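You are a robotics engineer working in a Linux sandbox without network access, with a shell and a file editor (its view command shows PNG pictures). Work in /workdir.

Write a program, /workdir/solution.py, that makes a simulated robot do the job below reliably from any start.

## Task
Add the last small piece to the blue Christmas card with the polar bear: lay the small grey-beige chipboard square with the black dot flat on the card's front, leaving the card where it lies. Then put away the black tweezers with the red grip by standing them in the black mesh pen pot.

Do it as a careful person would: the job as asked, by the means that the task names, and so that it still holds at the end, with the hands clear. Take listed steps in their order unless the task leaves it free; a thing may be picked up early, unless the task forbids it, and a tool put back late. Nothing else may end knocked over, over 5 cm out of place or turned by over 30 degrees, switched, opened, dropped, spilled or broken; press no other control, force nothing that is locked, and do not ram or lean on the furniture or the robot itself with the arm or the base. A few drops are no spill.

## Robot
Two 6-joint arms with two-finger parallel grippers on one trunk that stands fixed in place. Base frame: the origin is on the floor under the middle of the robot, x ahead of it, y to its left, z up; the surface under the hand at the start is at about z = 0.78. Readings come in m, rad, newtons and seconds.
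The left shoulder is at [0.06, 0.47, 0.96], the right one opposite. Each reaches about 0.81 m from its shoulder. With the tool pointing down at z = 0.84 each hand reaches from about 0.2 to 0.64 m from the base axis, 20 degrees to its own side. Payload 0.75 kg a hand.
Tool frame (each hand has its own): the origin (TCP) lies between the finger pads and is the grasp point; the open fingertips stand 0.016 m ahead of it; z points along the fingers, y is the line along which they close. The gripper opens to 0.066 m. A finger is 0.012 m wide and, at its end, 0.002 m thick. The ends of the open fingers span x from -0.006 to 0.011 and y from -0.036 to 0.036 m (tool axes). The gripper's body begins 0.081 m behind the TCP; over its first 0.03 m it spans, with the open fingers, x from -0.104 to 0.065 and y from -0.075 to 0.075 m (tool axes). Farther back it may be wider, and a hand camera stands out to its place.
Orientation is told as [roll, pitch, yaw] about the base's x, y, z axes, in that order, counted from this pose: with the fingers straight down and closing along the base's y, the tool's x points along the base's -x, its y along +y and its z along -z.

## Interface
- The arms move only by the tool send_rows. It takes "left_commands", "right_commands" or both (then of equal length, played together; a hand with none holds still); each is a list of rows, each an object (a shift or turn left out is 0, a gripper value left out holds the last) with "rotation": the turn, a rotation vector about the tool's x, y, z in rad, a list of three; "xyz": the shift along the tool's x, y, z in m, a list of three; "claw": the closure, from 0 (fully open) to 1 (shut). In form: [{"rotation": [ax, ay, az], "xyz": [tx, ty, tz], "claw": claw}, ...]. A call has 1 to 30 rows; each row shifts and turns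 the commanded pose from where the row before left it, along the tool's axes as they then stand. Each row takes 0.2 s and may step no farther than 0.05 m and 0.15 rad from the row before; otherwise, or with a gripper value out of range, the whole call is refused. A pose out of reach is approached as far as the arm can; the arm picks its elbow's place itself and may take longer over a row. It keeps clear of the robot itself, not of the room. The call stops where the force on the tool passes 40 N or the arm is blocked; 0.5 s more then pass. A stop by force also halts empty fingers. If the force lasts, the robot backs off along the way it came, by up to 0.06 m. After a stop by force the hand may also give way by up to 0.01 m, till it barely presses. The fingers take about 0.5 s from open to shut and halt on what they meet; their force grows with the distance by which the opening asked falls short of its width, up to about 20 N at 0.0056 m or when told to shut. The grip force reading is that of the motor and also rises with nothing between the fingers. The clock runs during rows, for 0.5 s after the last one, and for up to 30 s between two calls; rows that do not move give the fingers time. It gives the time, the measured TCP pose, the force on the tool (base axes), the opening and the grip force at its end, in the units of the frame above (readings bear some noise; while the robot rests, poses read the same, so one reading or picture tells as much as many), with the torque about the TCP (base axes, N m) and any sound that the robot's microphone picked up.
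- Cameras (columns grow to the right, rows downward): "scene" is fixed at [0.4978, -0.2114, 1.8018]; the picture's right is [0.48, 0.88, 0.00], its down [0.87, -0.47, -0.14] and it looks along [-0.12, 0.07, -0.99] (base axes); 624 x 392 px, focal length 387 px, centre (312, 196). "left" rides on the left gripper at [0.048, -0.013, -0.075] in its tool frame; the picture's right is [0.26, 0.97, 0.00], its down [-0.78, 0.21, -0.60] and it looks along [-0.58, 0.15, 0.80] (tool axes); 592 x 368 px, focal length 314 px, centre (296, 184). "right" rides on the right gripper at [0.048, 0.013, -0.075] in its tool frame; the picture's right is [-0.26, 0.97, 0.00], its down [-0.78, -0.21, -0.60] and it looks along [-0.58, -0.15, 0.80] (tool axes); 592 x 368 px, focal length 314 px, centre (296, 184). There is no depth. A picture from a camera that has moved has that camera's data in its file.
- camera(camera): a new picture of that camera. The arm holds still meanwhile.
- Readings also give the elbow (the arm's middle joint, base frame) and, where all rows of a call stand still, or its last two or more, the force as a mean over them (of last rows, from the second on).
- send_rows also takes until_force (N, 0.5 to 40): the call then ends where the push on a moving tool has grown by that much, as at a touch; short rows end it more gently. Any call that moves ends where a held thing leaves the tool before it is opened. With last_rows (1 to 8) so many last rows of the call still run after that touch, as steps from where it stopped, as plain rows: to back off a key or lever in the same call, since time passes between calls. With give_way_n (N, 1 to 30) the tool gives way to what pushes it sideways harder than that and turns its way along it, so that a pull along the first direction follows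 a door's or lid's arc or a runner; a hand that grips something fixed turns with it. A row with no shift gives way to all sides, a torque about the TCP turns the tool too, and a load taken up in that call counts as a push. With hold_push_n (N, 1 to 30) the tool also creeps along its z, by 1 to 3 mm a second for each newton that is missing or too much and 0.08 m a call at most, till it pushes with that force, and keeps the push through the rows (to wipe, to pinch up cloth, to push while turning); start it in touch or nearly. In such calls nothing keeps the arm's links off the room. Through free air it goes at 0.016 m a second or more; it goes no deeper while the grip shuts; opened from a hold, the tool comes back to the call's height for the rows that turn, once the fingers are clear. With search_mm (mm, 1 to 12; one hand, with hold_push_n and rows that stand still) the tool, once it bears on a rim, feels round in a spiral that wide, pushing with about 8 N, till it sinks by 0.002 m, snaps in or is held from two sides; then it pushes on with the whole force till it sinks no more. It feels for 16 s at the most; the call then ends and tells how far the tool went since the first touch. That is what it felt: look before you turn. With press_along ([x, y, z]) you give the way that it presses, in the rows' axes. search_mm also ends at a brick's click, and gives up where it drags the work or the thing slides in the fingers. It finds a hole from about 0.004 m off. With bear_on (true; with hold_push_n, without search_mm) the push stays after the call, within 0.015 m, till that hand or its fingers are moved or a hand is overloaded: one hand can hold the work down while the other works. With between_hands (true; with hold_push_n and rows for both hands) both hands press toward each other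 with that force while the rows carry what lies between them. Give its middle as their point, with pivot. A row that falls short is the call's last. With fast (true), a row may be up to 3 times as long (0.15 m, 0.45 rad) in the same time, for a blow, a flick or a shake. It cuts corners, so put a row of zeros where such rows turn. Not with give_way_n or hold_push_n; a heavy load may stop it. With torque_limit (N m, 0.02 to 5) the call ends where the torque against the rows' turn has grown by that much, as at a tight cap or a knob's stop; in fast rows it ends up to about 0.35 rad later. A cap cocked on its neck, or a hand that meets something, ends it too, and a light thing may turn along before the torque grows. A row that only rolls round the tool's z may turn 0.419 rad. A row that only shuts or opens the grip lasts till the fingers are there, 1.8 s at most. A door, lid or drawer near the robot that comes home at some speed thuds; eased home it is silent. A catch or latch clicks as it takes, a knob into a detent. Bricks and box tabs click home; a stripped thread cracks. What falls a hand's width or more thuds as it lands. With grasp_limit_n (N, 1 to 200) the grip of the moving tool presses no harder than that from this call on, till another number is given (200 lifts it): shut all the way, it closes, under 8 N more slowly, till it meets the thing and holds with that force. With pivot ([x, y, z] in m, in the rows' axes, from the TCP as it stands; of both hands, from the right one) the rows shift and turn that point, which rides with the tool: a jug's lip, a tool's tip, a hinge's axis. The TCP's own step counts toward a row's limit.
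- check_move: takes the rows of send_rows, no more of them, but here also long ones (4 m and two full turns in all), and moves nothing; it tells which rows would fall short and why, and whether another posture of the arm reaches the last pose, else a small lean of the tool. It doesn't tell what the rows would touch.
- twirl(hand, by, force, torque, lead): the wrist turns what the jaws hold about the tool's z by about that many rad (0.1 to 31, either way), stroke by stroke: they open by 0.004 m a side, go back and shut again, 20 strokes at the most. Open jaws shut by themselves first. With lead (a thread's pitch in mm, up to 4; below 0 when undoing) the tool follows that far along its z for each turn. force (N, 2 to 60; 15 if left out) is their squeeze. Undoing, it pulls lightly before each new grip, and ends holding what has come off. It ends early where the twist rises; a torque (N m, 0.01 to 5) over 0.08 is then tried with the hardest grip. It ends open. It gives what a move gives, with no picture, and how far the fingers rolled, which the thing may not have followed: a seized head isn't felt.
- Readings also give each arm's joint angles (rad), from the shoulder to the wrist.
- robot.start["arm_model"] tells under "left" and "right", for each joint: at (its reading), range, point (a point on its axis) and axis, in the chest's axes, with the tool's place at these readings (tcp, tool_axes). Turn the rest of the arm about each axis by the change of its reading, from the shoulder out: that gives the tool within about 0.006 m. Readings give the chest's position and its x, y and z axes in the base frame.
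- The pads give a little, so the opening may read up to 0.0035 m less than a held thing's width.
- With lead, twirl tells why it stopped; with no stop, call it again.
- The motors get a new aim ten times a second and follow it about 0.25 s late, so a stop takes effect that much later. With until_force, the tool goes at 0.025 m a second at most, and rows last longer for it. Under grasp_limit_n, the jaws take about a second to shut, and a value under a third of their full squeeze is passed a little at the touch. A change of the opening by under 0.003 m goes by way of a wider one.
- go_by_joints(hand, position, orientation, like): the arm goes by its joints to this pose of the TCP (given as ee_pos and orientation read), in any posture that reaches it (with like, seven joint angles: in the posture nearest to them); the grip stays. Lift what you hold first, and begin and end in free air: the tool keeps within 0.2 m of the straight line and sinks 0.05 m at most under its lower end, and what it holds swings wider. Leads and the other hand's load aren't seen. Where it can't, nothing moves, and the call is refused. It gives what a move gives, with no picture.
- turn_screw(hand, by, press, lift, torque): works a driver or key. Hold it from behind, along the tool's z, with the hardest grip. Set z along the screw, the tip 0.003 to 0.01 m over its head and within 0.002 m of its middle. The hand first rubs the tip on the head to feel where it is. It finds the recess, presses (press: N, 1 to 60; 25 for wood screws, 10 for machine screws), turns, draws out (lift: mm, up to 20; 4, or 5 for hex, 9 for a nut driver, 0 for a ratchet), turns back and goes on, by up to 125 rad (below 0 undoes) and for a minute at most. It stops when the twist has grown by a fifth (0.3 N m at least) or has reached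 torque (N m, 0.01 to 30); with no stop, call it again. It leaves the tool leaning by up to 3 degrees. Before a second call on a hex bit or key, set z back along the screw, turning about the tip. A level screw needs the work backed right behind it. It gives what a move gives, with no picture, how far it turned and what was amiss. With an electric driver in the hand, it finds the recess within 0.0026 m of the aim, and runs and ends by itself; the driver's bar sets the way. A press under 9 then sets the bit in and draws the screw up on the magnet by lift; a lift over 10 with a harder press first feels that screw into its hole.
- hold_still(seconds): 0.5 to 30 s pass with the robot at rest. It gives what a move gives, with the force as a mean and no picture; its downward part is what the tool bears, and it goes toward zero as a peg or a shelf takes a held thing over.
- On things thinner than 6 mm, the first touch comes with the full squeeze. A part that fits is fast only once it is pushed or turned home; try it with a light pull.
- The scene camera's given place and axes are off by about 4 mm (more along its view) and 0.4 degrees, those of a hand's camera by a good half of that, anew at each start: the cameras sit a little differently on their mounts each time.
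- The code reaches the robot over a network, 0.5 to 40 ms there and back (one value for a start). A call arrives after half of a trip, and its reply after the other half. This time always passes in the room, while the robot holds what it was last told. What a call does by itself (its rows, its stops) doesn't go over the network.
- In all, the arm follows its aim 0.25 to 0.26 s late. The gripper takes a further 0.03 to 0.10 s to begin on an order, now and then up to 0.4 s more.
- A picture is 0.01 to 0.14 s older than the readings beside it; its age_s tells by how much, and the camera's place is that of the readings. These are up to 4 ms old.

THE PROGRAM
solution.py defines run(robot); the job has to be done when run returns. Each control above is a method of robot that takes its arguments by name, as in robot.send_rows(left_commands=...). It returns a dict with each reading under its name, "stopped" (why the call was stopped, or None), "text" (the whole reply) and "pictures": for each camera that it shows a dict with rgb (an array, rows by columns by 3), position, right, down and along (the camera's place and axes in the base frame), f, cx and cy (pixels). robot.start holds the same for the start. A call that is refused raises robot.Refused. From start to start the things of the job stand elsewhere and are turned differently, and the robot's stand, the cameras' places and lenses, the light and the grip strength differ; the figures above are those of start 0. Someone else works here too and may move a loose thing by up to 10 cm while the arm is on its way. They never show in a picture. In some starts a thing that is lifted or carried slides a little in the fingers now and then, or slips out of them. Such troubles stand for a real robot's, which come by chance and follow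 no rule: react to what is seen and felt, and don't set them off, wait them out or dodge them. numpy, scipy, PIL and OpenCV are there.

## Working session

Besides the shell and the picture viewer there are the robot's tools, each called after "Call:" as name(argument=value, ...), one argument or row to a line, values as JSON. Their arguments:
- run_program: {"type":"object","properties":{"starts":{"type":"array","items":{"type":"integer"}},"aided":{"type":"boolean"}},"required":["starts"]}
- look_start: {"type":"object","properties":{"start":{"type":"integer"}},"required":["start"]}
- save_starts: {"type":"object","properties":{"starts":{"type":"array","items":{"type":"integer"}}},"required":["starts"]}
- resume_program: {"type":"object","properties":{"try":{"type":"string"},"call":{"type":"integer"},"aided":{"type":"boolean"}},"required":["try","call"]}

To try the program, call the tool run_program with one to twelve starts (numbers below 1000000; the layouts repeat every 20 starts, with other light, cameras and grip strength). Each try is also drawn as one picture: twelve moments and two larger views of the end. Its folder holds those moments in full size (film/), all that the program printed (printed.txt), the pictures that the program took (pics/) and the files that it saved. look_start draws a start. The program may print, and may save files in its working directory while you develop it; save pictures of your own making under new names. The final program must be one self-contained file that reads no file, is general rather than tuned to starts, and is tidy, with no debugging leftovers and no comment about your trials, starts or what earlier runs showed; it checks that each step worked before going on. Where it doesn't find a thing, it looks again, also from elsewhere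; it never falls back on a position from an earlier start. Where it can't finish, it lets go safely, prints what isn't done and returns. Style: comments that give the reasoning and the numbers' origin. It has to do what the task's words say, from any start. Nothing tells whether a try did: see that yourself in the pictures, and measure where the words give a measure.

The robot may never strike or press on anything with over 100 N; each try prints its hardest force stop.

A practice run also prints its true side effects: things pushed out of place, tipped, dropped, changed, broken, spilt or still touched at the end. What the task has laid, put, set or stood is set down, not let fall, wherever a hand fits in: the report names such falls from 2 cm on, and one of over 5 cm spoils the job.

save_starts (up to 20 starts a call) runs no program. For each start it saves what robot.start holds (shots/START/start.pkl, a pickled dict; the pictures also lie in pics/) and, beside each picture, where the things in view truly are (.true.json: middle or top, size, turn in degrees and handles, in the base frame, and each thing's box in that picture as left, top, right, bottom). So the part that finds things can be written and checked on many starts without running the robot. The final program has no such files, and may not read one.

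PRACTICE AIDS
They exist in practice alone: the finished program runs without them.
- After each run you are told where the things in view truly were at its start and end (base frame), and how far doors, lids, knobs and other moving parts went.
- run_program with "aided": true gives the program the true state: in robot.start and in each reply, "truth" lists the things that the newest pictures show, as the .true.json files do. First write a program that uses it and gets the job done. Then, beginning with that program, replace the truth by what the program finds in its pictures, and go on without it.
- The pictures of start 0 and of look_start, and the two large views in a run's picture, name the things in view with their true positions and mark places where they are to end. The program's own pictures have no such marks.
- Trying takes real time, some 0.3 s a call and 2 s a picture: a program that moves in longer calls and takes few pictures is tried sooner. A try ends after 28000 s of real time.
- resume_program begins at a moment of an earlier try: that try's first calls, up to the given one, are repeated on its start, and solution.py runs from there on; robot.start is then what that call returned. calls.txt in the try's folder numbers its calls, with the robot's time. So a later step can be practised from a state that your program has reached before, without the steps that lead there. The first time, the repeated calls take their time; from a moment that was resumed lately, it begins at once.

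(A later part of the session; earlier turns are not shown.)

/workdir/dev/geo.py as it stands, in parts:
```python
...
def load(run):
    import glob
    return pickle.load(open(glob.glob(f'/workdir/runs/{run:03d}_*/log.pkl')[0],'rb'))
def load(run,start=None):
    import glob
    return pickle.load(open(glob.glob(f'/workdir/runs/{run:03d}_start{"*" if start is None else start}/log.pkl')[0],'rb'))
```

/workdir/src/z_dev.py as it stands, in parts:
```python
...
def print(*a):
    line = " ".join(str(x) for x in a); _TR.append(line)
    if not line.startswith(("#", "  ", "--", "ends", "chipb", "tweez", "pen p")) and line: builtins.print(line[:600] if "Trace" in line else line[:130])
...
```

```bash
cd /workdir; head -c 29000 src/d_job.py
```

```text
# ---------------------------------------------------------------- choosing poses

# How a thing is taken: at what spots, in the order of trying (how far ahead of its middle, and with
# what opening), how far above the surface, with what squeezes one after the other (N), and the
# widths that tell that it is held. The views are where the hand looks from, from the grasp pose in
# tool axes: far enough apart to level it by.
Grasp = namedtuple("Grasp", "name finder spots height forces widths views")
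# 7 mm to spare on each side of the board, and a squeeze light enough not to buckle it.
# It is 33 mm across at the least and 49 mm from corner to corner.
SQUARE = Grasp("the square", find_square, [[0, 0.05], [0.008, 0.046], [-0.008, 0.046], [0, 0.046]],
               0.0, [10], (0.029, 0.052), np.array([[0.03, 0, -0.10], [0, 0, -0.055]]))
# The tweezers lie among other things: the fingers open only 5 mm wider a side than the handle,
# pass over bits of paper as they shut, slowly at first, and keep farther back while wide open.
# The handle is 15 mm wide at the pad and narrows both ways; on edge it is half that.
TWEEZERS = Grasp("the tweezers", find_tweezers,
                 [[0, 0.025], [0.009, 0.0219], [0.014, 0.0188], [0.022, 0.0188], [-0.02, 0.0188], [0, 0.025]],
                 0.0007, [4, 8], (0.004, 0.0175), np.array([[0.04, 0, -0.13], [0.025, 0, -0.075]]))

HOVER = UP * 0.013                      # of the fingertips: just over whatever lies flat on the table
CARRY_HEIGHT = 0.018                    # of the square: over the card's bow, yet hardly a fall
HALFWAY = UP * 0.032                    # from the tweezers' stand to where the fingertips are over the rim
OVER_POT = UP * (POT_HEIGHT + 0.015)    # and to where the points clear the rim by 25 mm
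TURNS = np.arange(0, 360, 15) * DEG
ASKEW = np.abs(wrapped(TURNS, 90 * DEG))


def touching(place, axes, opening=0.0):
    """The TCP's position when the fingertips stand on a level surface, either side of this place."""
    corners = np.array([TIP_NEAR, TIP_FAR]) @ axes.T
    # An upright finger stands on its whole end, a leaning one on its lower corner.
    weights = np.exp(-corners[:, 2] / 0.003)
    # The finger's outer side stands out 2 mm beyond its inner face, and is as much wider.
    lowest = corners[:, 2].min() - abs(axes[2, 1]) * opening / 2 - 0.002 * np.abs(axes[2, :2]).sum()
    return place - np.r_[weights @ corners[:, :2] / weights.sum(), lowest]


def backed_off(position, axes):
    """The place back along the fingers from which the hand is clear of everything on the table."""
    return position + axes[:, 2] * max(0.0, SAFE_Z - position[2]) / axes[2, 2]


def hand_points(position, axes, opening):
    """Points on the fingers' edges and on the front of the gripper's body, whose size is given."""
    body = np.mgrid[-0.104:0.065:8j, -0.075:0.075:7j, -0.081:-0.081:1j].reshape(3, -1).T
    back = np.linspace(0, 0.1, 26)[:, None]
    # The fingers' far side, which the camera cannot see, is taken to flare like the near one.
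    edges = np.vstack([TIP_NEAR + back * EDGE_NEAR, TIP_FAR + back * [EDGE_FAR[0], *EDGE_NEAR[1:]]])
    return position + np.vstack([body] + [on_finger(edges, side, opening) for side in (-1, 1)]) @ axes.T


def clearance(points, pot):
    """The gap between the pot's wall and the nearest of these points."""
    if pot is None:
        return np.inf
    gaps = [abs(level_distance(points, pot.place) - POT_RADIUS), points[:, 2] - pot.place[2] - POT_HEIGHT]
    return np.hypot(*np.maximum(gaps, 0)).min()


def strain(arm, position, axes, offsets, pot=None):
    """The cost of a pose: it grows as the elbow straightens and the wrist rolls.

    It is infinite if the pose, or one at these offsets from it, is out of reach or near the pot.
    The last 2 cm of reach (the elbow under 0.72) and the last 7 degrees of the wrist's bend cost
    much, since the errors of the readings may use them up.
    """
    for offset in np.vstack([heading(arm.bearing(position)) * 0.004, offsets]):
        if (not arm.reaches(position + offset, axes)
                or clearance(hand_points(position + offset, axes, FULL_OPENING), pot) < 0.01):
            return np.inf
    joints = arm.joints_for(position, axes)
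    stretch = np.maximum([0.9, 0.72] - joints[ELBOW], 0) @ [0.6, 2.0]
    cramp = 8 * max(7 * DEG - np.abs(arm.model.limits[WRIST] - joints[WRIST]).min(), 0)
    return stretch + cramp + 0.15 * abs(joints[3]) + 0.1 * joints[5] ** 2


def opening_for(spot, skew):
    """Set askew to a thing's sides, a fingertip (2 cm long at the thing's top) needs more room."""
    return min(spot[1] + 0.02 * abs(np.tan(wrapped(skew, 90 * DEG))), FULL_OPENING - 0.004)


def easiest_yaw(arm, thing, pitch, pot, costs=ASKEW):
    """The cost and the hand's yaw for holding the square here, given each turn's own cost."""
    def cost(turn):
        axes = hand_axes(thing.yaw + turn, pitch)
        position = touching(thing.place, axes)
        # A stretched arm cannot carry the square on a level.
        stretched = arm.joints_for(position, axes)[ELBOW] < STRETCHED + 0.06
        return 0.6 * stretched + strain(arm, position, axes, axes @ SQUARE.views[0], pot)
    return min((own + cost(turn), thing.yaw + turn) for turn, own in zip(TURNS, costs))


def grip_costs(scene, square):
    """The cost of gripping the square at each turn from its sides.

    Where it lies across the card's edge, it is better taken askew, even by two corners, than with
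    only one fingertip standing on the card: the other would pass over the 2 mm thick board.
    """
    # A fingertip is 12 mm wide, and comes down within 3 mm of its aim.
    tip = np.mgrid[-0.008:0.008:7j, -0.003:0.004:4j, 0:1].reshape(3, -1).T
    tips = [on_finger(tip, 1, opening_for(SQUARE.spots[0], turn)) @ rotation(-UP * turn) for turn in TURNS]
    on_wood = is_wood(scene.at(on_thing(square, tips))).mean(1)
    # Grain and shadows alone make the two sides differ by up to a fifth.
    return 2 * ASKEW + 5 * np.maximum(np.abs(on_wood - np.roll(on_wood, len(TURNS) // 2)) - 0.2, 0)


def plan_square(arms, square, costs, goal, pot):
    """The arm, yaw and pitch for taking the square so that it can be laid at the goal; or None.

    The hand may lean to reach farther, by the same angle at both ends so that the square stays flat.
    """
    best, plan = np.inf, None
    for pitch, arm in product(np.array([0, 10, 20, 28, 35]) * DEG, arms):
        cost, yaw = easiest_yaw(arm, square, pitch, pot, costs)
        if pitch + cost < best:
            cost += pitch + easiest_yaw(arm, goal, pitch, pot)[0]
            if cost < best:
                best, plan = cost, (arm, yaw, pitch)
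    return plan


def goal_on(card):
    return Thing(on_thing(card, LAY_PLACE + UP * CARD_TOP), card.yaw)


def handover_place(scene):
    """A patch of bare wood midway between the arms, where one can lay the square for the other."""
    points, tones = scene.plan(TABLE_Z, 0.004, (0.38, 0.0), 0.14)
    room = cv2.distanceTransform(np.pad(np.uint8(is_wood(tones)), 1), cv2.DIST_L2, 3)[1:-1, 1:-1] * 0.004
    if room.max() < 0.04:
        raise Setback("no arm reaches both the square and the card")
    return Thing(points[peak((room >= 0.04) - np.abs(points[..., 1]))], 0.0)


def plan_tweezers(arms, ways, pot):
    """The arm, the way round and the hand's axes for taking the tweezers; rather the first way.

    The more the fingers lean along the tweezers, the less the hand has to swing to stand them
    up; at 45 degrees its camera is only 15 mm over the table. To reach far and to keep off what
    lies beyond, the hand also rolls and yaws outward. The roll is small, or the outer finger
    would pass over the 9 mm high handle; the yaw just turns the tweezers as the grip shuts.
    """
    options = []
    angles = np.array(list(product(range(42, 9, -8), range(-16, 17, 4), range(-44, 45, 4)))) * DEG
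    for arm, way, (pitch, roll, skew) in product(arms, ways, angles):
        outward = np.sin(arm.bearing(way.place) - way.yaw)
        cost = 10 * (skew - 5 * DEG * outward) ** 2 + 15 * (roll - 10 * DEG * outward) ** 2 - 2 * pitch
        cost += (way is not ways[0]) + 5 * level_distance(pot.place, arm.shoulder)
        options.append((cost, arm, way, (way.yaw + skew, pitch, roll)))
    best, plan = np.inf, None
    for cost, arm, way, turns in sorted(options, key=lambda option: option[0]):
        if cost >= best:
            break
        axes = hand_axes(*turns)
        cost += strain(arm, touching(way.place, axes), axes, TWEEZERS.views @ axes.T, pot)
        if cost < best:
            best, plan = cost, (arm, way, axes)
    if plan is None:
        raise Setback("no hand can get at the tweezers")
    return plan


def vantage(axes):
    """From the tweezers' stand to just beyond the pot, where the fingers hide little of it."""
    return OVER_POT + 0.05 * heading(hand_yaw(axes))


def plan_standing(arm, ends, pot):
    """The hand's axes, and its offset from the pot's foot, for standing the tweezers in the pot.

    Their two ends are given in tool axes. They lean away from the hand, toward the side of the rim
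    that they will rest on. The flaring fingers go as deep as they fit with 4 mm to spare, about
    3 cm, which brings the points to 1 cm from the pot's floor.
    """
    tail, points = ends
    along = (points - tail) / np.linalg.norm(points - tail)
    axes = Rotation.align_vectors(hand_axes(0.0, 22 * DEG).T[[2, 1]], [along, [0, 1, 0]], [1000, 1])[0]
    axes = axes.as_matrix()
    # The tweezers' back, which faces the rim, is 4 mm from their middle line.
    back = np.linspace(tail, points, 25) @ axes.T - [0.004, 0, 0]
    parts = pot.place + np.vstack([hand_points(0, axes, 0.021), back])
    spots = np.mgrid[-0.02:0.021:0.001, 0:1, 0.005:0.042:0.002].reshape(3, -1).T + UP * POT_FLOOR
    inside = max(spots - axes @ points,
                 key=lambda offset: min(clearance(parts + offset, pot), 0.004) - 0.02 * offset[2])

    # The hand passes within 7 cm round the pot; 1 cm more allows for an error in the pot's place.
    farthest = OVER_POT + 0.01 * UP + 0.08 * heading(arm.bearing(pot.place))

    def cost(turn):
        # The hand rather stays on the side of the pot that it comes from.
        detour = abs(wrapped(hand_yaw(turn @ axes) - direction(arm.pose[0] - pot.place)))
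        return 0.3 * detour + strain(arm, pot.place + turn @ inside, turn @ axes, farthest)

    turn = min(rotation(TURNS[:, None] * UP), key=cost)
    if cost(turn) == np.inf:
        raise Setback("the pot is out of reach")
    return turn @ axes, turn @ inside


# ---------------------------------------------------------------- taking hold

def found_again(grasp, view, thing, within):
    seen = grasp.finder(view, thing)
    if seen is None or level_distance(seen.place, thing.place) > within:
        raise Setback(f"the hand does not see {grasp.name} at the same place as before")
    return seen


def close_in(arm, grasp, thing, axes):
    """Come up to a thing, and level the hand by two views on the way. Gives the thing's place then."""
    far, near = touching(grasp.views @ axes.T, axes, grasp.spots[0][1])
    arm.move(backed_off(thing.place + far, axes), axes, within=0.02)
    arm.move(thing.place + far, axes)
    first = arm.look()
    # In these slanting views a tilt of 6 degrees shifts a thing by 4 cm.
    thing = found_again(grasp, first, thing, 0.06)
    arm.move(thing.place + near, axes)
    second = arm.look()
    second = arm.level(first, second, (thing.place, found_again(grasp, second, thing, 0.02).place))
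    return found_again(grasp, second, thing, 0.06)


def straddle(arm, grasp, thing, axes, spot):
    """Stand the fingertips either side of a spot on a thing.

    Gives the thing's place then, and whether the fingertips have got down to the surface.
    """
    def stand():
        return touching(thing.place + spot[0] * heading(hand_yaw(axes)), axes, opening)

    def in_place(lengthwise, crosswise):
        miss = (arm.pose[0] - stand()) @ rotation(UP * hand_yaw(axes))
        return abs(miss[0]) < lengthwise and abs(miss[1]) < crosswise

    def seen_anew():
        return thing._replace(place=found_again(grasp, arm.look(), thing, 0.022).place)

    opening = opening_for(spot, hand_yaw(axes) - thing.yaw)
    arm.set_opening(opening)
    for _ in range(3):
        for _ in range(3):
            arm.move(stand() + HOVER, axes, speed=0.08, within=0.002)
            thing = seen_anew()
            if in_place(0.003, 0.0015):
                break
        early = arm.touch_down(stand(), axes, 0.003)
        # The pictures give the height to 3 mm, so beyond that a finger has met something that lies
        # alongside; unless it is so at every spot.
        if early > 0.004 and spot is not grasp.spots[-1]:
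            return thing, False
        # The touch tells the hand's height better than the pictures did, and so the thing's place.
        arm.rise -= early
        with suppress(Setback):     # the fingers may hide it by now
            thing = seen_anew()
        if in_place(0.0065, 0.0035):
            break
    return thing, True


def check_held(arm, grasp):
    if not grasp.widths[0] < arm.opening < grasp.widths[1]:
        raise Setback(f"the fingers are {arm.opening * 1000:.0f} mm apart and do not hold {grasp.name}")


# ---------------------------------------------------------------- the job

ATTEMPTS = 8    # at each step: enough for several slips and a moved thing


def square_has_left(scene):
    """Whether the square shows so far from the card's middle that it may hang over an edge."""
    square, card = find_square(scene), find_card(scene)
    return bool(square and card and level_distance(square.place, card.place) > min(CARD_HALF - SQUARE_HALF))


class Job:
    """The two steps, with what they share: the arms, the fixed camera and the pot's last place."""

    def __init__(self, robot):
        self.robot = robot
        self.arms = [Arm(robot, "left"), Arm(robot, "right")]
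        self.wood = wood_tone(robot.start["pictures"]["scene"])
        self.pot = None
        self.taken_from = {}    # for an arm that has gripped something: its read pose there

    # ---- finding

    def scene(self):
        return View(self.robot.camera(camera="scene")["pictures"]["scene"], self.wood)

    def find(self, finder, name, scene):
        """Find a thing in the fixed camera's picture, or else look round with each hand."""
        thing = finder(scene) or finder(self.scene())
        for arm in self.arms:
            for inward in (20 * DEG, 55 * DEG):
                if thing is None:
                    yaw = -inward * np.sign(arm.shoulder[1])
                    arm.move(arm.shoulder + heading(yaw) * 0.36 + UP * 0.05, hand_axes(yaw), within=0.02)
                    thing = finder(arm.look())
            self.park(arm)
        if thing is None:
            raise Setback(f"no camera shows {name}")
        return thing

    # ---- handling

    def park(self, arm):
        """Draw the hand back along its fingers and rest it where it hides none of the work."""
        position, axes = arm.pose
        rest = arm.shoulder + [0.19, 0.05 * np.sign(arm.shoulder[1]), 0.14]
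        if position[2] < SAFE_Z - 0.01:
            arm.move(backed_off(position, axes), axes, within=0.02)
        arm.forget_level()
        if np.linalg.norm(position - rest) > 0.03:
            arm.move(rest, hand_axes(0.0), within=0.02)

    def take(self, arm, grasp, thing, axes_for):
        """Grip a thing that the fixed camera has found. Gives where it lies between the fingers."""
        thing = close_in(arm, grasp, thing, axes_for(thing))
        axes = axes_for(thing)
        widest = grasp.widths[1]
        for spot in grasp.spots:
            thing, is_down = straddle(arm, grasp, thing, axes, spot)
            if is_down:
                arm.lift_off(grasp.height)
                self.taken_from[arm] = arm.read_pose
                for force in grasp.forces:
                    arm.grip(force)
                if arm.opening < widest:
                    check_held(arm, grasp)
                    return Thing(thing.place, hand_yaw(axes))
                # Something else is between the fingers too; without it they will shut clearly farther.
                widest = np.clip(arm.opening - 0.007, 0.7 * grasp.widths[1], widest)
                arm.set_opening(arm.opening + 0.005)
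                del self.taken_from[arm]
            arm.shift(HOVER, speed=0.05)
        raise Setback(f"something lies too close beside {grasp.name}")

    def carry(self, arm, position, axes, speed=0.12):
        """Take what the hand holds straight to a pose, or over the pot if that is in the way."""
        start, start_axes = arm.pose
        turn = rotation_vector(axes @ start_axes.T)
        way = [(start + (position - start) * share, rotation(turn * share) @ start_axes)
               for share in np.linspace(0, 1, 25)]
        if min(clearance(hand_points(*pose, arm.opening), self.pot) for pose in way) < 0.01:
            for point, point_axes in (way[0], way[-1]):
                arm.move(backed_off(point, point_axes), point_axes, speed, within=0.02)
        arm.move(position, axes, speed)

    def set_down(self, arm, position, axes):
        """Feel for the surface, ease off so that the opening fingers drag nothing, and let go."""
        arm.move(position + UP * 0.007, axes, speed=0.05)
        arm.touch_down(position, axes, 0.0025)
        arm.shift(UP * 0.001, speed=0.02)
        arm.set_opening(arm.opening + 0.009)
        del self.taken_from[arm]
        arm.shift(UP * 0.015, speed=0.05)

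    def clear_hands(self):
        """Put back whatever a hand still holds, and park both arms with open fingers."""
        for arm in self.arms:
            if arm in self.taken_from and arm.grip(*SQUARE.forces) > TWEEZERS.widths[0]:
                position, axes = self.taken_from[arm]
                arm.forget_level()
                if self.pot and level_distance(arm.pose[0], self.pot.place) < POT_RADIUS:
                    arm.move(np.r_[arm.pose[0][:2], SAFE_Z + 0.05], arm.pose[1], within=0.02)
                if arm.pose[0][2] > position[2] + 2 * CARRY_HEIGHT:
                    arm.move(backed_off(position, axes), axes, within=0.02)
                self.carry(arm, position + UP * CARRY_HEIGHT, axes)
                self.set_down(arm, position, axes)
            self.taken_from.pop(arm, None)
            if arm.opening < 0.016:
                # Nearly shut fingers may have a thing hooked between them: straight up frees it.
                arm.set_opening(0.02)
                arm.shift(UP * 0.003, speed=0.03)
                arm.set_opening(0.032)
                arm.shift(UP * 0.025, speed=0.03)
            self.park(arm)
            if arm.opening < 0.06:
                arm.set_opening(FULL_OPENING)

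    # ---- the two steps

    def place_square(self):
        """Take the square by two edges, lay it on the card beside the bow, and see that it lies there."""
        scene = self.scene()
        square = self.find(find_square, SQUARE.name, scene)
        card = self.find(find_card, "the card", scene)
        self.pot = find_pot(scene)
        costs = grip_costs(scene, square)
        plan = plan_square(self.arms, square, costs, goal_on(card), self.pot)
        goal = goal_on(card) if plan else handover_place(scene)
        arm, yaw, pitch = plan or plan_square(self.arms, square, costs, goal, self.pot) or (None,) * 3
        if arm is None:
            raise Setback("the square is out of reach")

        def axes_for(seen):
            # The hand's camera tells the square's turn far better; the hand keeps near its plan.
            anew = grip_costs(scene, Thing(square.place, seen.yaw)) + np.abs(wrapped(seen.yaw + TURNS - yaw))
            return hand_axes(easiest_yaw(arm, seen, pitch, self.pot, anew)[1], pitch)

        self.take(arm, SQUARE, square, axes_for)
        arm.shift(UP * (CARRY_HEIGHT + CARD_TOP), speed=0.05)
        for _ in range(4):
            check_held(arm, SQUARE)
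            axes = hand_axes(easiest_yaw(arm, goal, pitch, self.pot)[1], pitch)
            self.carry(arm, touching(goal.place, axes) + UP * CARRY_HEIGHT, axes)
            if plan is None:
                self.set_down(arm, touching(goal.place, axes), axes)
                raise Setback("the square has to change hands")
            seen = find_card(arm.look(), card)
            if seen is None:
                raise Setback("the card is no longer under the hand")
            card, before, goal = seen, goal, goal_on(seen)
            # If the card has been moved, the hand looks again from over its new place.
            if level_distance(goal.place, before.place) < 0.015:
                break
        else:
            raise Setback("the card shows at another place each time")
        check_held(arm, SQUARE)
        self.set_down(arm, touching(goal.place, axes), axes)
        arm.set_opening(FULL_OPENING)
        arm.move(touching(goal.place, axes) + axes @ SQUARE.views[0], axes)
        view = arm.look()
        square, card = find_square(view, goal), find_card(view, card)
        # Within 15 mm of its place, the square is wholly on the card however it is turned.
        if not (square and card and level_distance(square.place, goal_on(card).place) < 0.015):
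            raise Setback("the square does not lie at its place on the card")

    def draw_out(self, arm, yaw):
        """Lift the tweezers, which lay at this yaw, out from between the things on either side.

        Swinging the hand upright about its wrist takes them back along their own line and tips
        them up. The wrist rises by the 9 cm that their points would sink in that swing.
        """
        arm.shift(UP * CARRY_HEIGHT, speed=0.08, within=0.02)
        check_held(arm, TWEEZERS)
        position, axes = arm.pose
        shares = np.linspace(0, 1, 16)[:, None]
        swings = rotation(shares * heading(yaw + np.pi / 2) * 42 * DEG)
        wrists = arm.wrist + shares * (UP * 0.09 - heading(arm.bearing(arm.wrist)) * 0.003)
        way = wrists + swings @ (position - arm.wrist)
        path = np.array(list(map(arm.joints_for, way, swings @ axes)))
        # The gripper's body stands out 0.13 m from the TCP, and must not swing low by the pot.
        if level_distance(way, self.pot.place).min() > 0.18 and arm.model.allows(path[1:]):
            arm.follow(arm.model.in_turns(path))
        else:
            arm.move(backed_off(position, axes), axes, speed=0.12, within=0.02)
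        arm.forget_level()

    def enter_pot(self, arm, ends):
        """Sight the pot from beside it, dip the tweezers in halfway, and sight it again from there.

        Gives the plan for standing them in it where it is now.
        """
        for from_high in (False, True) * 3:
            axes, inside = plan_standing(arm, ends, self.pot)
            if from_high:
                # From here the picture takes in the 10 cm by which the pot may have been moved.
                yaw = arm.bearing(self.pot.place)
                arm.move(self.pot.place + 0.27 * UP - 0.04 * heading(yaw), hand_axes(yaw), within=0.015)
            else:
                # The hand has its full height before the tweezers come within 3 cm of the pot.
                above = self.pot.place + inside + OVER_POT
                via = above + 0.07 * heading(direction(arm.pose[0] - above))
                arm.move(self.pot.place + inside + vantage(axes), axes, within=0.015, via=via)
            seen = find_rim(arm.look(), self.pot, 0.12)
            if seen is None:
                continue
            if level_distance(seen.place, self.pot.place) > 0.02:
                axes, inside = plan_standing(arm, ends, seen)
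            self.pot = seen
            check_held(arm, TWEEZERS)
            # They go in 8 mm farther from the rim than they will stand, so that there is room all round.
            entry = self.pot.place + inside + 0.008 * heading(hand_yaw(axes))
            arm.move(entry + HALFWAY, axes, speed=0.12, within=0.01, via=entry + OVER_POT)
            seen = find_rim(arm.look(), self.pot, 0.03)
            if seen:
                self.pot = seen
                return axes, inside
            arm.move(entry + OVER_POT, axes, within=0.015)
        raise Setback("the hand does not see the pot")

    def leave_in_pot(self, arm, axes, inside):
        """Lower the tweezers onto the pot's floor, let go of them, and see that they stay there."""
        del self.taken_from[arm]
        low = self.pot.place + inside
        arm.move(low, axes, speed=0.07, within=0.012)
        arm.set_opening(arm.opening + 0.007)
        arm.move(low + OVER_POT, axes, speed=0.06, within=0.02)
        arm.set_opening(FULL_OPENING)
        # Edge on, the pad hardly shows; then the hand looks again from the side nearer its shoulder.
        for aside in (0.0, 0.05 * np.sign((arm.shoulder - low) @ axes[:, 1])):
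            arm.move(low + vantage(axes) + aside * axes[:, 1], axes, within=0.02)
            view = arm.look()
            if shows_in_pot(view, find_rim(view, self.pot, 0.03) or self.pot):
                return
        raise Setback("the hand does not see the tweezers in the pot")

    def stow_tweezers(self):
        """Take the tweezers by their pad, swing them upright and stand them in the pot."""
        scene = self.scene()
        self.pot = self.find(find_pot, "the pot", scene)
        if shows_in_pot(scene, self.pot):
            return
        if square_has_left(scene):
            self.place_square()
            raise Setback("the square had left its place and is laid anew")
        tweezers = self.find(find_tweezers, TWEEZERS.name, scene)
        turned = Thing(on_thing(tweezers, [2 * PAD[0], 0, 0]), tweezers.yaw + np.pi, tweezers.on_edge)
        arm, tweezers, _ = plan_tweezers(self.arms, [tweezers, turned], self.pot)
        held = self.take(arm, TWEEZERS, tweezers, lambda seen: plan_tweezers([arm], [seen], self.pot)[2])
        position, axes = arm.pose
        ends = (on_thing(held, ENDS) - position) @ axes
        self.draw_out(arm, tweezers.yaw)
        self.leave_in_pot(arm, *self.enter_pot(arm, ends))

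    def attempt(self, step):
        """Try a step until it works, each time from a new look at the table. Tells whether it did."""
        for _ in range(ATTEMPTS):
            try:
                step()
                return True
            except (Setback, self.robot.Refused) as why:
                print("Setback:", why)
            finally:
                self.tidy_up()
        return False

    def tidy_up(self):
        """Clear the hands; a slip on the way ends a move, and the clearing then goes on from there."""
        for _ in range(ATTEMPTS):
            with suppress(Setback, self.robot.Refused):
                return self.clear_hands()


def run(robot):
    job = Job(robot)
    job.tidy_up()
    if not job.attempt(job.place_square):
        print("Not done: the square is not on the card, and the tweezers are not put away.")
        return
    if not job.attempt(job.stow_tweezers):
        print("Not done: the tweezers are not seen in the pot.")
    if square_has_left(job.scene()) and not job.attempt(job.place_square):
        print("Not done: the square has left its place on the card.")
```

```bash
cd /workdir; tail -c +29001 src/d_job.py; cat src/z_dev.py src/z_res.py; cat build.sh
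```

```text
# ================================================================ DEV ONLY
import pickle, time as _time, traceback
np.set_printoptions(suppress=True, linewidth=200, precision=4)
LOG = []
import builtins
_TR = []
def print(*a):
    line = " ".join(str(x) for x in a); _TR.append(line)
    if not line.startswith(("#", "  ", "--", "ends", "chipb", "tweez", "pen p")) and line: builtins.print(line[:600] if "Trace" in line else line[:130])
def _truth(r):
    o = []
    for t in r.get("truth", []):
        if t["name"] in ("chipboard square", "tweezers", "pen pot", "card front"):
            k = (tuple(t["centre"]), t.get("yaw"), t.get("tilt"), t.get("now"))
            if _truth.last.get(t["name"]) != k:
                o.append(f"{t['name'][:8]}{list(k[0])} y{k[1]} t{k[2]}" + (f" now{k[3]}" if k[3] else ""))
            _truth.last[t["name"]] = k
    return " ".join(o)
_truth.last = {}
class _Spy:
    def __init__(s, robot):
        s.r = robot; s.start = robot.start; s.Refused = robot.Refused; s.n = 0
        LOG.append(dict(tag="start", r=robot.start)); s.last = robot.start
    def __getattr__(s, name):
        def call(**kw):
            r = getattr(s.r, name)(**kw); s.n += 1
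            if name != "camera": s.last = r
            LOG.append(dict(tag="pic" if name == "camera" else name, r=r, kw=kw, cam=kw.get("camera"), last=s.last, n=s.n))
            return r
        return call
def _wrap(name):
    f = getattr(Arm, name)
    def g(self, *a, **k):
        n0 = self.robot.n; res = "!"
        try:
            res = f(self, *a, **k); return res
        finally:
            p, R = self.pose; o = ""
            if name in ("move", "touch_down"):
                o = f"to {np.round(a[0], 4)} err {((p - a[0]) * 1e3).round(1)} deg {(rotation_vector(R @ a[1].T) / DEG).round(1)} F {self.reply[self.side + '_ft_force']}"
            if name == "level": o = f"twist {(rotation_vector(self.twist) / DEG).round(1)} rise {self.rise * 1e3:.1f}"
            if name == "look":
                LOG[-1].update(twist=self.twist, rise=self.rise, mount=self.mount)
            print(f"#{self.robot.n}({self.robot.n - n0}) t{self.reply['time_s']} {self.side[0]} {name} {o} w{self.opening * 1e3:.1f}/{self.reply[self.side + '_grasp_force']}",
                  "!" if isinstance(res, str) else "", _truth(LOG[-1]["r"]))
    setattr(Arm, name, g)
for _n in ("move", "touch_down", "grip", "level", "look", "set_opening"): _wrap(_n)
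def _wrapf(name):
    f = globals()[name]
    def g(*a, **k):
        r = f(*a, **k)
        print("   ", name, None if r is None else f"{(r.place * 1e3).round(1)} y{r.yaw / DEG:.1f}" if isinstance(r, Thing) else r)
        return r
    globals()[name] = g
for _n in ("find_square", "find_card", "find_pot", "find_rim", "find_tweezers", "shows_in_pot"): _wrapf(_n)
SQUARE = SQUARE._replace(finder=find_square); TWEEZERS = TWEEZERS._replace(finder=find_tweezers)
def trace(arm, tag):
    print("--", tag); arm.look()
_run = run
def run(robot):
    print(_truth(robot.start))
    spy = _Spy(robot)
    try: _run(spy); spy.camera(camera="scene"); print("# end", _truth(LOG[-1]["r"]))
    except Exception: print("Trace", traceback.format_exc()[-550:])
    finally: pickle.dump(LOG, open("log.pkl", "wb")); open("trace.txt", "w").write("\n".join(_TR) + "\n")
def _run(robot):
    now = robot.start
    LOG[0]["r"] = robot.start = pickle.load(open("/workdir/runs/RUNDIR/log.pkl", "rb"))[0]["r"]
    job = Job(robot)
    for arm in job.arms:
        arm.reply = now; arm.command = arm.joints + arm.model.lag(arm.joints)[0]; arm.adrift = True
    job.attempt(job.stow_tweezers)
    job.tidy_up()
#!/bin/bash
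# ./build.sh dev  -> with tracing;  ./build.sh -> final
cd /workdir; cat src/a_head.py src/b_see.py src/c_arm.py src/d_job.py > solution.py
[ "$1" = dev ] && cat src/z_dev.py >> solution.py
python3 -c "import solution"; wc -l solution.py
```

```bash
cd /workdir; ls runs/046_start166 runs/046_start166/film; cat runs/046_start166/trace.txt | cut -c1-220
```

```text
runs/046_start166:
calls.txt
film
film.png
log.pkl
pics
printed.txt
solution.py
trace.txt

runs/046_start166/film:
00_0s.png
01_18s.png
02_30s.png
03_45s.png
04_62s.png
05_73s.png
06_86s.png
07_101s.png
08_120s.png
09_148s.png
10_161s.png
11_164s.png
chipboar[0.379, 0.224, 0.781] y-124.0 t0 tweezers[0.688, -0.189, 0.791] y-99.0 t2 pen pot[0.442, -0.39, 0.829] y-121.0 t0 card fro[0.384, 0.001, 0.782] yNone tNone
#1(1) t5.4 l move to [0.25   0.5201 1.1001] err [ 1.5  0.2 -1.1] deg [-0.5  0.  -0.1] F [-7.0, -4.1, -9.4] w66.1/0.1  
#2(1) t9.4 r move to [ 0.25   -0.5199  1.1001] err [-1.4 -1.1  1.5] deg [-0.1 -0.3 -0. ] F [2.6, 0.6, -6.1] w66.1/0.0  
    find_square [391.  232.8 780. ] y246.5
    find_card [396.   2. 780.] y120.0
    find_pot [ 458. -388.  780.] y0.0
#4(1) t17.8 l move to [0.3188 0.2642 0.93  ] err [1.1 0.1 1.7] deg [-0.4 -0.4  0.2] F [-8.9, 8.7, 0.5] w66.1/0.0  
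#5(1) t19.3 l move to [0.3346 0.2573 0.8826] err [-1.9 -0.2 -1.1] deg [ 0.1  0.3 -0.2] F [-1.2, -0.9, 5.7] w66.1/0.1  
#6(1) t19.3 l look  w66.1/0.1  
    find_square [380.9 213.5 780. ] y231.8
#7(1) t21.0 l move to [0.3644 0.2207 0.8505] err [ 0.2 -0.6 -0.1] deg [-0.2  0.1 -0.2] F [-8.1, 8.1, 3.7] w66.1/0.1  
#8(1) t21.0 l look  w66.1/0.1  
    find_square [380.2 215.8 780. ] y231.8
#8(0) t21.0 l level twist [0.  2.4 2.6] rise -3.0 w66.1/0.1  
    find_square [375.  216.9 780. ] y234.6
#9(1) t23.3 l set_opening  w50.0/0.1  
#11(2) t27.4 l move to [0.3757 0.2164 0.8119] err [-0.7  0.5 -0.7] deg [ 0.5  0.2 -0.6] F [-0.6, 1.4, -10.6] w50.0/0.1  
#12(1) t27.4 l look  w50.0/0.1  
    find_square [375.1 218.2 780. ] y234.5
#13(1) t30.1 l touch_down to [0.3758 0.2177 0.7989] err [-0.  -0.2 -1.9] deg [-0.   0.1  0. ] F [0.3, -1.2, 13.0] w50.0/0.1 ! 
Setback: the left hand cannot reach [0.376 0.218 0.793]
#14(1) t32.2 l move to [0.3367 0.2456 0.93  ] err [-0.2 -1.3  1.7] deg [-0.2 -0.3  0.1] F [1.7, -0.7, -10.0] w50.0/0.1  
#15(1) t36.2 l move to [0.25   0.5201 1.1001] err [ 0.5  0.8 -1.4] deg [-0.1 -0.2 -0.2] F [-7.0, -3.3, -9.2] w50.0/0.0  
#16(1) t37.4 l set_opening  w66.1/0.1  
    find_square [388.6 237.7 780. ] y242.9
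    find_card [396.   2. 780.] y120.0
    find_pot [ 458. -388.  780.] y0.0
#18(1) t44.6 l move to [0.3431 0.261  0.93  ] err [-0.   0.4  1. ] deg [-0.  -0.   0.3] F [-8.9, 7.8, -0.6] w66.1/0.1  
#19(1) t46.0 l move to [0.3492 0.2579 0.891 ] err [ 0.5 -0.2  1.7] deg [ 0.3 -0.3 -0.4] F [1.9, -0.1, 6.2] w66.1/0.0  
#20(1) t46.0 l look  w66.1/0.0  
    find_square [381.  217.3 780. ] y232.2
#21(1) t47.6 l move to [0.3749 0.2205 0.8519] err [-0.3 -0.3 -0.4] deg [ 0.1 -0.1  0.2] F [-8.7, 8.2, 3.2] w66.1/0.0  
#22(1) t47.6 l look  w66.1/0.0  
    find_square [380.6 218.2 780. ] y232.1
#22(0) t47.6 l level twist [-0.   2.   1.5] rise -1.1 w66.1/0.0  
    find_square [377.5 218.4 780. ] y233.8
#23(1) t50.1 l set_opening  w50.0/0.1  
#25(2) t53.4 l move to [0.3797 0.2168 0.8107] err [-1.  -0.4 -0.3] deg [ 0.1  0.3 -0.4] F [-5.6, 4.6, -2.9] w50.0/0.1  
#26(1) t53.4 l look  w50.0/0.1  
    find_square [377.  218.5 780. ] y233.8
#28(2) t56.8 l touch_down to [0.3792 0.2169 0.7977] err [-0.9 -0.2 -0.8] deg [0.1 0.3 0.7] F [0.2, -0.5, 8.1] w50.0/0.2  
#29(1) t56.8 l look  w50.0/0.2  
    find_square [377.3 218.  780. ] y233.7
#30(1) t59.2 l set_opening  w32.5/8.6  chipboar[0.378, 0.223, 0.781] y-123.0 t0
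#31(1) t60.2 l set_opening  w32.5/8.7  
#31(2) t60.2 l grip  w32.5/8.7  
#32(1) t61.8 l move to [0.3784 0.2159 0.8208] err [-0.3  0.1 -1. ] deg [-0.1  0.1  0. ] F [-1.3, 0.5, -9.9] w32.5/8.3  chipboar[0.378, 0.223, 0.803] y-123.0 t1
#33(1) t66.4 l move to [ 0.3948 -0.0179  0.8207] err [1.7 0.1 0.9] deg [-0.1 -0.1  0.3] F [-13.1, 20.1, 1.7] w32.5/8.5  chipboar[0.399, -0.01, 0.805] y-148.0 t0
#34(1) t66.4 l look  w32.5/8.5  
    find_card [378.  -4. 780.] y123.0
#35(1) t68.0 l move to [ 0.3778 -0.024   0.8207] err [ 1.5 -1.   1.4] deg [-0.2 -0.2 -0. ] F [14.8, -22.7, -4.7] w32.5/8.1  chipboar[0.382, -0.017, 0.806] y-145.0 t0
#36(1) t68.0 l look  w32.5/8.1  
    find_card [378.  -4. 780.] y123.0
#37(1) t69.5 l move to [ 0.3778 -0.024   0.8097] err [ 0.2  0.2 -0.4] deg [-0.1 -0.   0.5] F [0.8, -1.6, 4.8] w32.5/8.6  chipboar[0.38, -0.015, 0.793] y-145.0 t0
#40(3) t73.4 l touch_down to [ 0.3778 -0.024   0.8027] err [ 1.4 -0.6 -1.4] deg [ 0.  -0.5 -0.1] F [-4.0, 8.9, 0.3] w32.5/9.1  chipboar[0.382, -0.016, 0.785] y-145.0 t0 card fro[0.384, 0.0, 0.782] yNone tNone
#41(1) t74.6 l move to [ 0.3792 -0.0246  0.8023] err [0.2 0.8 1.4] deg [ 0.4 -0.   0. ] F [8.4, -13.3, -6.6] w32.5/8.9  chipboar[0.382, -0.015, 0.787] y-145.0 t0
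#42(1) t75.7 l set_opening  w41.3/0.1  chipboar[0.382, -0.015, 0.785] y-145.0 t0
#43(1) t77.1 l move to [ 0.3793 -0.0241  0.8193] err [ 1.  -1.7  1.4] deg [-0.4 -0.2  0. ] F [-0.8, 0.9, -8.9] w41.3/0.1  
#44(1) t78.2 l set_opening  w66.1/0.1  
#45(1) t80.1 l move to [0.3523 0.0154 0.896 ] err [ 1.1 -1.3  1.5] deg [-0.1 -0.4  0. ] F [10.5, -18.6, -2.9] w66.1/0.0  
#46(1) t80.1 l look  w66.1/0.0  
    find_square [377.2 -23.2 786. ] y213.5
    find_card [378.  -6. 780.] y117.0
#47(1) t81.4 l move to [0.3501 0.0189 0.93  ] err [-0.4 -0.5  1. ] deg [-0.2 -0.2 -0.3] F [1.6, -0.5, -7.8] w66.1/0.1  
#48(1) t86.0 l move to [0.25   0.5201 1.1001] err [ 0.3  1.4 -2.4] deg [-0.4  0.2 -0.2] F [-6.9, -3.3, -8.8] w66.1/0.0  
    find_pot [ 458. -388.  780.] y0.0
    shows_in_pot False
    find_square [395.7 -13.5 780. ] y215.2
    find_card [398.   0. 780.] y120.0
    find_tweezers [ 701.4 -194.   786. ] y76.0
#50(1) t95.2 r move to [ 0.61   -0.3412  0.93  ] err [ 0.4 -1.1 -1.8] deg [ 0.1  0.3 -0.1] F [-15.3, -1.9, 2.5] w66.1/0.1  
#51(1) t96.7 r move to [ 0.6391 -0.2996  0.8763] err [ 0.5 -0.4 -0.6] deg [-0.2  0.   0.1] F [-16.2, -3.9, 3.8] w66.1/0.0  
#52(1) t96.7 r look  w66.1/0.0  
    find_tweezers [ 704.2 -187.2  786. ] y76.0
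#53(1) t98.5 r move to [ 0.6659 -0.2508  0.8461] err [-0.6 -0.7 -0.8] deg [-0.4 -0.3  0.2] F [-20.2, -4.3, 2.9] w66.1/0.0  
#54(1) t98.5 r look  w66.1/0.0  
    find_tweezers [ 701.7 -188.1  786. ] y74.0
#54(0) t98.5 r level twist [-0.4  1.4  0.8] rise -5.7 w66.1/0.0  
    find_tweezers [ 692.  -201.2  786. ] y76.0
#55(1) t100.8 r set_opening  w28.0/0.1  
#58(3) t108.7 r move to [ 0.6881 -0.2046  0.8204] err [-0.7  1.1 -1. ] deg [ 0.  -0.   0.2] F [-1.5, 0.0, -7.1] w28.0/0.0  
#59(1) t108.7 r look  w28.0/0.0  
    find_tweezers [ 692.6 -200.2  786. ] y76.0
#61(2) t113.6 r touch_down to [ 0.6886 -0.2035  0.8074] err [0.6 0.7 2.7] deg [ 0.2 -0.   0. ] F [-21.1, -5.7, 2.1] w28.0/0.2  
#62(1) t113.6 r look  w28.0/0.2  
    find_tweezers [ 689.2 -206.1  786. ] y76.0
#63(1) t116.3 r move to [ 0.6852 -0.2094  0.8204] err [-0.4  0.6 -0.8] deg [-0.1 -0.   0. ] F [1.8, 0.9, -1.4] w28.0/0.1  
#64(1) t116.3 r look  w28.0/0.1  
    find_tweezers [ 689.5 -205.   786. ] y76.0
#66(2) t121.2 r touch_down to [ 0.6856 -0.2084  0.8074] err [1.  0.9 0.4] deg [ 0.4 -0.5  0.1] F [11.5, 2.7, -0.1] w28.0/0.0  
#67(1) t121.2 r look  w28.0/0.0  
    find_tweezers [ 688.3 -207.9  786. ] y76.0
#71(1) t126.1 r set_opening  w15.0/4.0  tweezers[0.688, -0.188, 0.791] y-103.0 t4
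#72(1) t127.1 r set_opening  w15.0/4.0  
#72(2) t127.1 r grip  w15.0/4.0  
#73(1) t128.0 r set_opening  w14.7/5.6  
#73(1) t128.0 r grip  w14.7/5.6  
#74(1) t129.6 r move to [ 0.6883 -0.2066  0.8265] err [ 0.  -0.3 -0.6] deg [-0.  -0.  -0.1] F [6.0, 2.0, -8.4] w14.7/6.1  tweezers[0.688, -0.189, 0.808] y-103.0 t4
#77(2) t143.8 r move to [ 0.494  -0.4115  0.9788] err [-1.6 -0.3 -0.3] deg [-0.1  0.1  0. ] F [25.1, 1.7, 3.4] w14.7/5.5  tweezers[0.48, -0.405, 0.959] y159.0 t64
#78(1) t143.8 r look  w14.7/5.5  
    find_rim [ 466. -391.  766.] y0.0
#79(1) t147.9 r move to [ 0.4658 -0.3932  0.8838] err [-2.8 -1.3 16.7] deg [-0.2  0.6 -0.2] F [-6.9, -1.3, -5.9] w0.0/21.1 ! tweezers[0.464, -0.382, 0.878] y140.0 t4 pen pot[0.443, -0.39, 0.829] y-121.0 t0
Setback: stopped in row 9 (right hand): the held thing left the tool; the commanded pose is now the measured one
#80(1) t148.9 r set_opening  w0.0/21.2  tweezers[0.465, -0.382, 0.877] y141.0 t4
#80(1) t148.9 r grip  w0.0/21.2  
#81(1) t150.0 r set_opening  w19.9/0.0  tweezers[0.467, -0.377, 0.878] y142.0 t4 pen pot[0.444, -0.389, 0.829] y-120.0 t0
#83(2) t152.5 r move to [ 0.4632 -0.3942  0.9045] err [1.1 0.5 3. ] deg [ 0.  -0.7 -0.1] F [2.1, -0.4, 5.2] w19.9/0.2  tweezers[0.467, -0.377, 0.878] y142.0 t6
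#84(1) t153.7 r set_opening  w31.8/0.0  
#85(1) t155.6 r move to [ 0.4643 -0.3937  0.9315] err [0.5 0.  0.2] deg [ 0.1 -0.3  0.1] F [0.2, 0.2, -8.7] w31.8/0.0  
#86(1) t159.4 r move to [ 0.25   -0.5199  1.1001] err [ 0.6 -2.2 -0.3] deg [ 0.2 -0.2 -0.1] F [3.4, 1.5, -7.3] w31.8/0.0  
#87(1) t160.5 r set_opening  w66.1/0.0  
    find_pot [ 458. -388.  780.] y0.0
    shows_in_pot True
    find_square [395.7 -13.5 780. ] y215.4
    find_card [398.   0. 780.] y120.0
# end 
```

View /workdir/runs/046_start166/film.png

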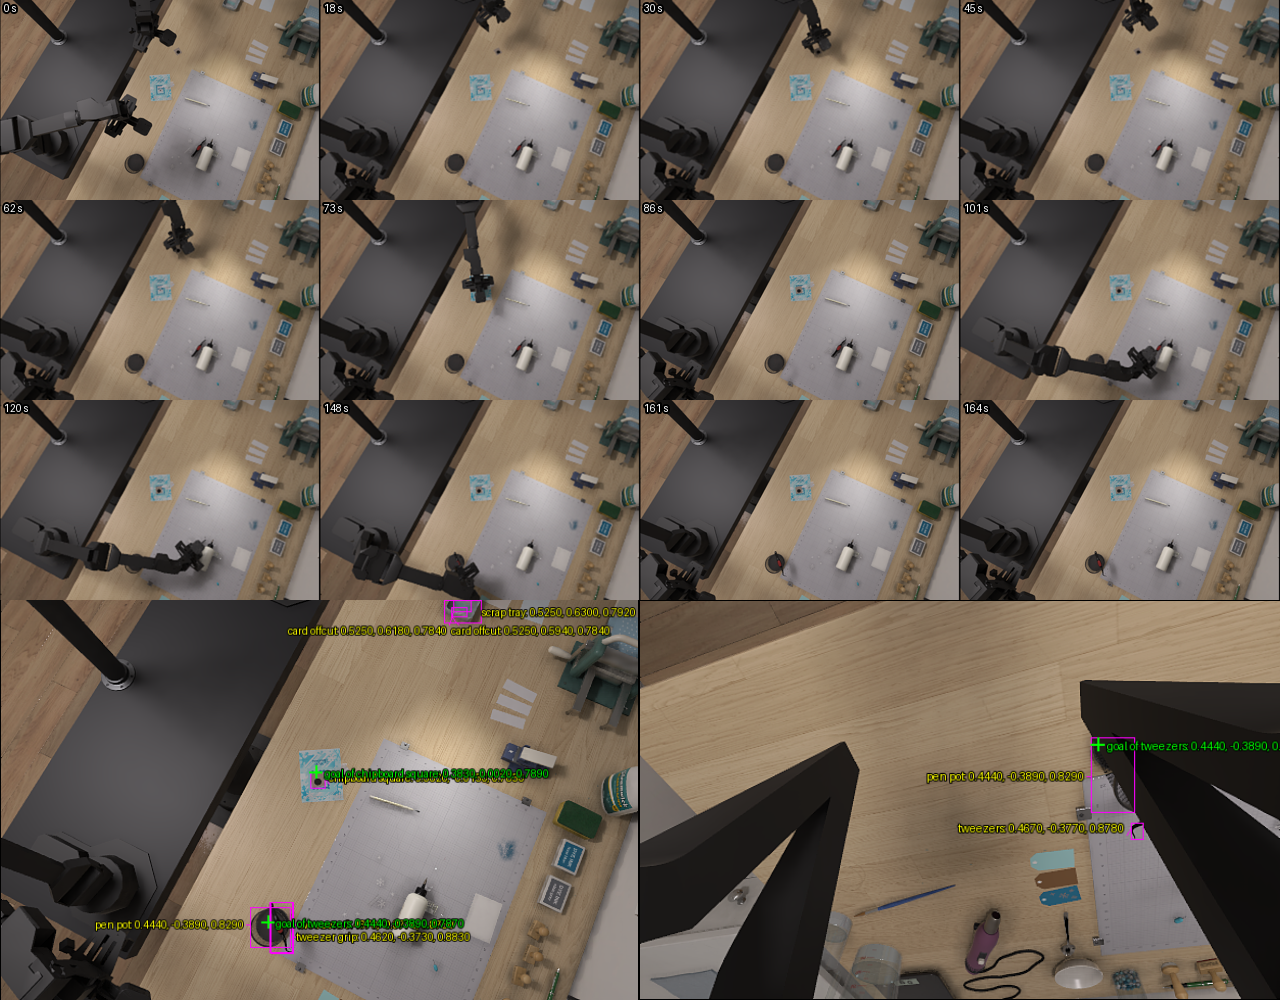

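```bash
cd /workdir; cat dev/pics.py; cat dev/rv.py; ls runs/046_start166/pics; cat runs/046_start166/printed.txt; sed -n 74,90p runs/046_start166/calls.txt | cut -c1-300
```

```text
# pics.py cols scale crop(x0,y0,x1,y1 or -) run:start:n,n,n ...
import sys;sys.path.insert(0,'/workdir/dev')
from geo import *
cols,scale=int(sys.argv[1]),float(sys.argv[2]);crop=None if sys.argv[3]=='-' else [int(x) for x in sys.argv[3].split(',')]
ims=[];lab=[]
for a in sys.argv[4:]:
    run,start,ns=a.split(':');L=load(int(run),start)
    for n in ns.split(','):
        e=[e for e in L if e['tag']=='pic' and e['n']>=int(n)][0]
        im=np.ascontiguousarray(e['r']['pictures'][e['cam']]['rgb'][...,::-1])
        if crop: im=im[crop[1]:crop[3],crop[0]:crop[2]]
        im=(255*(im/255.)**0.7).astype('uint8')
        ims.append(im);lab.append(f"s{start} #{e['n']}")
mont(ims,cols,'/tmp/a.png',scale,lab)
# helper: exec the sources; hv(run,start,n) = the view that the program had at call n
import sys,glob,pickle,re
exec(''.join(open(f'/workdir/src/{f}').read() for f in('a_head.py','b_see.py','c_arm.py','d_job.py')))
np.set_printoptions(suppress=True,linewidth=200,precision=3)
class _R:
    def camera(s,camera): return s.r
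_L={}
def hv(run,start,n):
    k=f'/workdir/runs/{run:03d}_start{start}/log.pkl'
    if k not in _L: _L.clear();_L[k]=(pickle.load(open(k,'rb')),{})
    L,arms=_L[k];e=[e for e in L if e['tag']=='pic' and e['n']>=n][0]
    if e['cam']=='scene': return View(e['r']['pictures']['scene'],wood_tone(L[0]['r']['pictures']['scene']))
    if e['cam'] not in arms: r=_R();r.start=L[0]['r'];arms[e['cam']]=Arm(r,e['cam'])
    a=arms[e['cam']];a.reply=e['last'];a.twist,a.rise,a.mount,a.mount_quality=e['twist'],e['rise'],e['mount'],1;a.robot.r=e['r'];return a.look()
def scenes(run,start):
    hv(run,start,0);return [e['n'] for e in list(_L.values())[0][0] if e.get('cam')=='scene']
000_left.json
000_left.png
000_right.json
000_right.png
000_scene.json
000_scene.png
004_scene.json
004_scene.png
008_left.json
008_left.png
010_left.json
010_left.png
015_left.json
015_left.png
022_scene.json
022_scene.png
026_left.json
026_left.png
028_left.json
028_left.png
033_left.json
033_left.png
037_left.json
037_left.png
043_left.json
043_left.png
046_left.json
046_left.png
058_left.json
058_left.png
062_scene.json
062_scene.png
066_right.json
066_right.png
068_right.json
068_right.png
075_right.json
075_right.png
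079_right.json
079_right.png
081_right.json
081_right.png
085_right.json
085_right.png
098_right.json
098_right.png
110_scene.json
110_scene.png
111_scene.json
111_scene.png
112_scene.json
112_scene.png
Setback: the left hand cannot reach [0.376 0.218 0.793]
Setback: stopped in row 9 (right hand): the held thing left the tool; the commanded pose is now the measured one
74 129.6 s send_rows
75 133.4 s send_rows
76 140.0 s send_rows
77 143.8 s send_rows
78 143.8 s camera
79 147.9 s send_rows
80 148.9 s send_rows
81 150.0 s send_rows
82 151.2 s send_rows
83 152.5 s send_rows
84 153.7 s send_rows
85 155.6 s send_rows
86 159.4 s send_rows
87 160.5 s send_rows
88 160.6 s camera
89 161.0 s camera
90 163.6 s camera
```

```bash
cd /workdir; python3 dev/pics.py 2 1.3 - 46:166:78 46:165:60 >/dev/null; grep -h "find_rim\|look" runs/046_start165/trace.txt | tail -8; python3 - <<'E'
import pickle,numpy as np
L=pickle.load(open('/workdir/runs/046_start166/log.pkl','rb'))
for e in L:
    if e.get('n',0) in range(74,82):
        print(e['n'],e['tag'],[ (t['name'],t['centre'],t.get('yaw'),t.get('tilt')) for t in e['r'].get('truth',[]) if 'tweez' in t['name'] or 'pen pot' in t['name']], e['r'].get('right_ee_pos'),e['r'].get('right_orientation'),e['r'].get('right_width'))
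        if e['n']==79: print(e['r']['text'][:900]); print(len(e['kw']['right_commands'])); [print(np.round(r['xyz'],4)) for r in e['kw']['right_commands']]
E
```

```text
#46(1) t82.8 r look  w28.1/0.1  
#49(1) t87.6 r look  w28.1/0.1  
#59(1) t110.1 r look  w14.9/5.9  
    find_rim [ 442. -242.  790.] y0.0
#61(1) t114.8 r look  w14.9/5.7  
    find_rim [ 442. -240.  784.] y0.0
#67(1) t124.0 r look  w66.1/0.0  
    find_rim [ 440. -239.  786.] y0.0
74 send_rows [('tweezers', [0.688, -0.189, 0.808], -103.0, 4), ('pen pot', [0.442, -0.39, 0.829], -121.0, 0), ('tweezer grip', [0.687, -0.196, 0.814], None, None)] [0.6883, -0.2069, 0.8347] [-0.224, -0.761, 1.304] 0.0147
75 send_rows [('tweezers', [0.657, -0.338, 0.851], -108.0, 41), ('pen pot', [0.442, -0.39, 0.829], -121.0, 0), ('tweezer grip', [0.656, -0.339, 0.86], None, None)] [0.6548, -0.3332, 0.8729] [-0.243, -0.033, 1.281] 0.0147
76 send_rows [('tweezers', [0.505, -0.363, 0.961], 158.0, 64), ('pen pot', [0.442, -0.39, 0.829], -121.0, 0), ('tweezer grip', [0.505, -0.365, 0.969], None, None)] [0.5176, -0.3701, 0.981] [-0.026, 0.435, -0.545] 0.0147
77 send_rows [('tweezers', [0.48, -0.405, 0.959], 159.0, 64), ('pen pot', [0.442, -0.39, 0.829], -121.0, 0), ('tweezer grip', [0.48, -0.407, 0.968], None, None)] [0.4924, -0.4118, 0.9785] [-0.024, 0.433, -0.541] 0.0147
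78 pic [('tweezers', [0.48, -0.405, 0.959], 159.0, 64), ('pen pot', [0.442, -0.39, 0.829], -121.0, 0), ('tweezer grip', [0.48, -0.407, 0.968], None, None)] None None None
79 send_rows [('tweezers', [0.464, -0.382, 0.878], 140.0, 4), ('pen pot', [0.443, -0.39, 0.829], -121.0, 0), ('tweezer grip', [0.459, -0.378, 0.883], None, None)] [0.463, -0.3945, 0.9005] [-0.03, 0.44, -0.547] 0.0
time_s: 147.9
left_ee_pos: [0.2512, 0.5227, 1.0989]
left_orientation: [-0.007, 0.004, -0.002]
left_ft_force: [-1.1, -0.7, -0.3]
left_torque: [-0.07, 0.02, 0.02]
left_width: 0.0661
left_grasp_force: 0.1
left_joint angles: [-0.274, -0.518, 0.0, 1.927, 0.007, 1.738, -0.276]
left_elbow: [-0.0331, 0.444, 1.2499]
right_ee_pos: [0.463, -0.3945, 0.9005]
right_orientation: [-0.03, 0.44, -0.547]
right_ft_force: [-6.9, -1.3, -5.9]
right_torque: [0.03, -0.39, -0.04]
right_width: 0.0
right_grasp_force: 21.1
right_joint angles: [0.075, 0.52, 0.0, 1.424, 0.227, 1.58, 0.574]
right_elbow: [0.26, -0.455, 1.1908]
right joints allow a turn about the tool's z of: [2.443, -3.491]
chest position: [0.0, 0.0001, 0.9601]
chest axes: [[1.0, 0.0, 0.0], [0.0, 1.0, 0.0], [0.0, 0.0, 1.0]]
stopped in row 9 (right hand): the held thing left the tool; the commanded pose is now the measured one
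10
[0.0083 0.0029 0.0078]
[0.0058 0.0006 0.0067]
[0.0058 0.0006 0.0067]
[0.0058 0.0006 0.0067]
[-0.0147 -0.0012  0.0313]
[-0.0084  0.0004  0.0185]
[-0.0084  0.0003  0.0185]
[-0.0046  0.0002  0.0102]
[-0.0025  0.0001  0.0056]
[-0.0013  0.0001  0.0028]
80 send_rows [('tweezers', [0.465, -0.382, 0.877], 141.0, 4), ('pen pot', [0.443, -0.39, 0.829], -121.0, 0), ('tweezer grip', [0.459, -0.378, 0.883], None, None)] [0.4631, -0.3943, 0.9013] [-0.03, 0.44, -0.547] 0.0
81 send_rows [('tweezers', [0.467, -0.377, 0.878], 142.0, 4), ('pen pot', [0.444, -0.389, 0.829], -120.0, 0), ('tweezer grip', [0.462, -0.373, 0.883], None, None)] [0.4632, -0.3942, 0.9015] [-0.028, 0.44, -0.547] 0.0199
```

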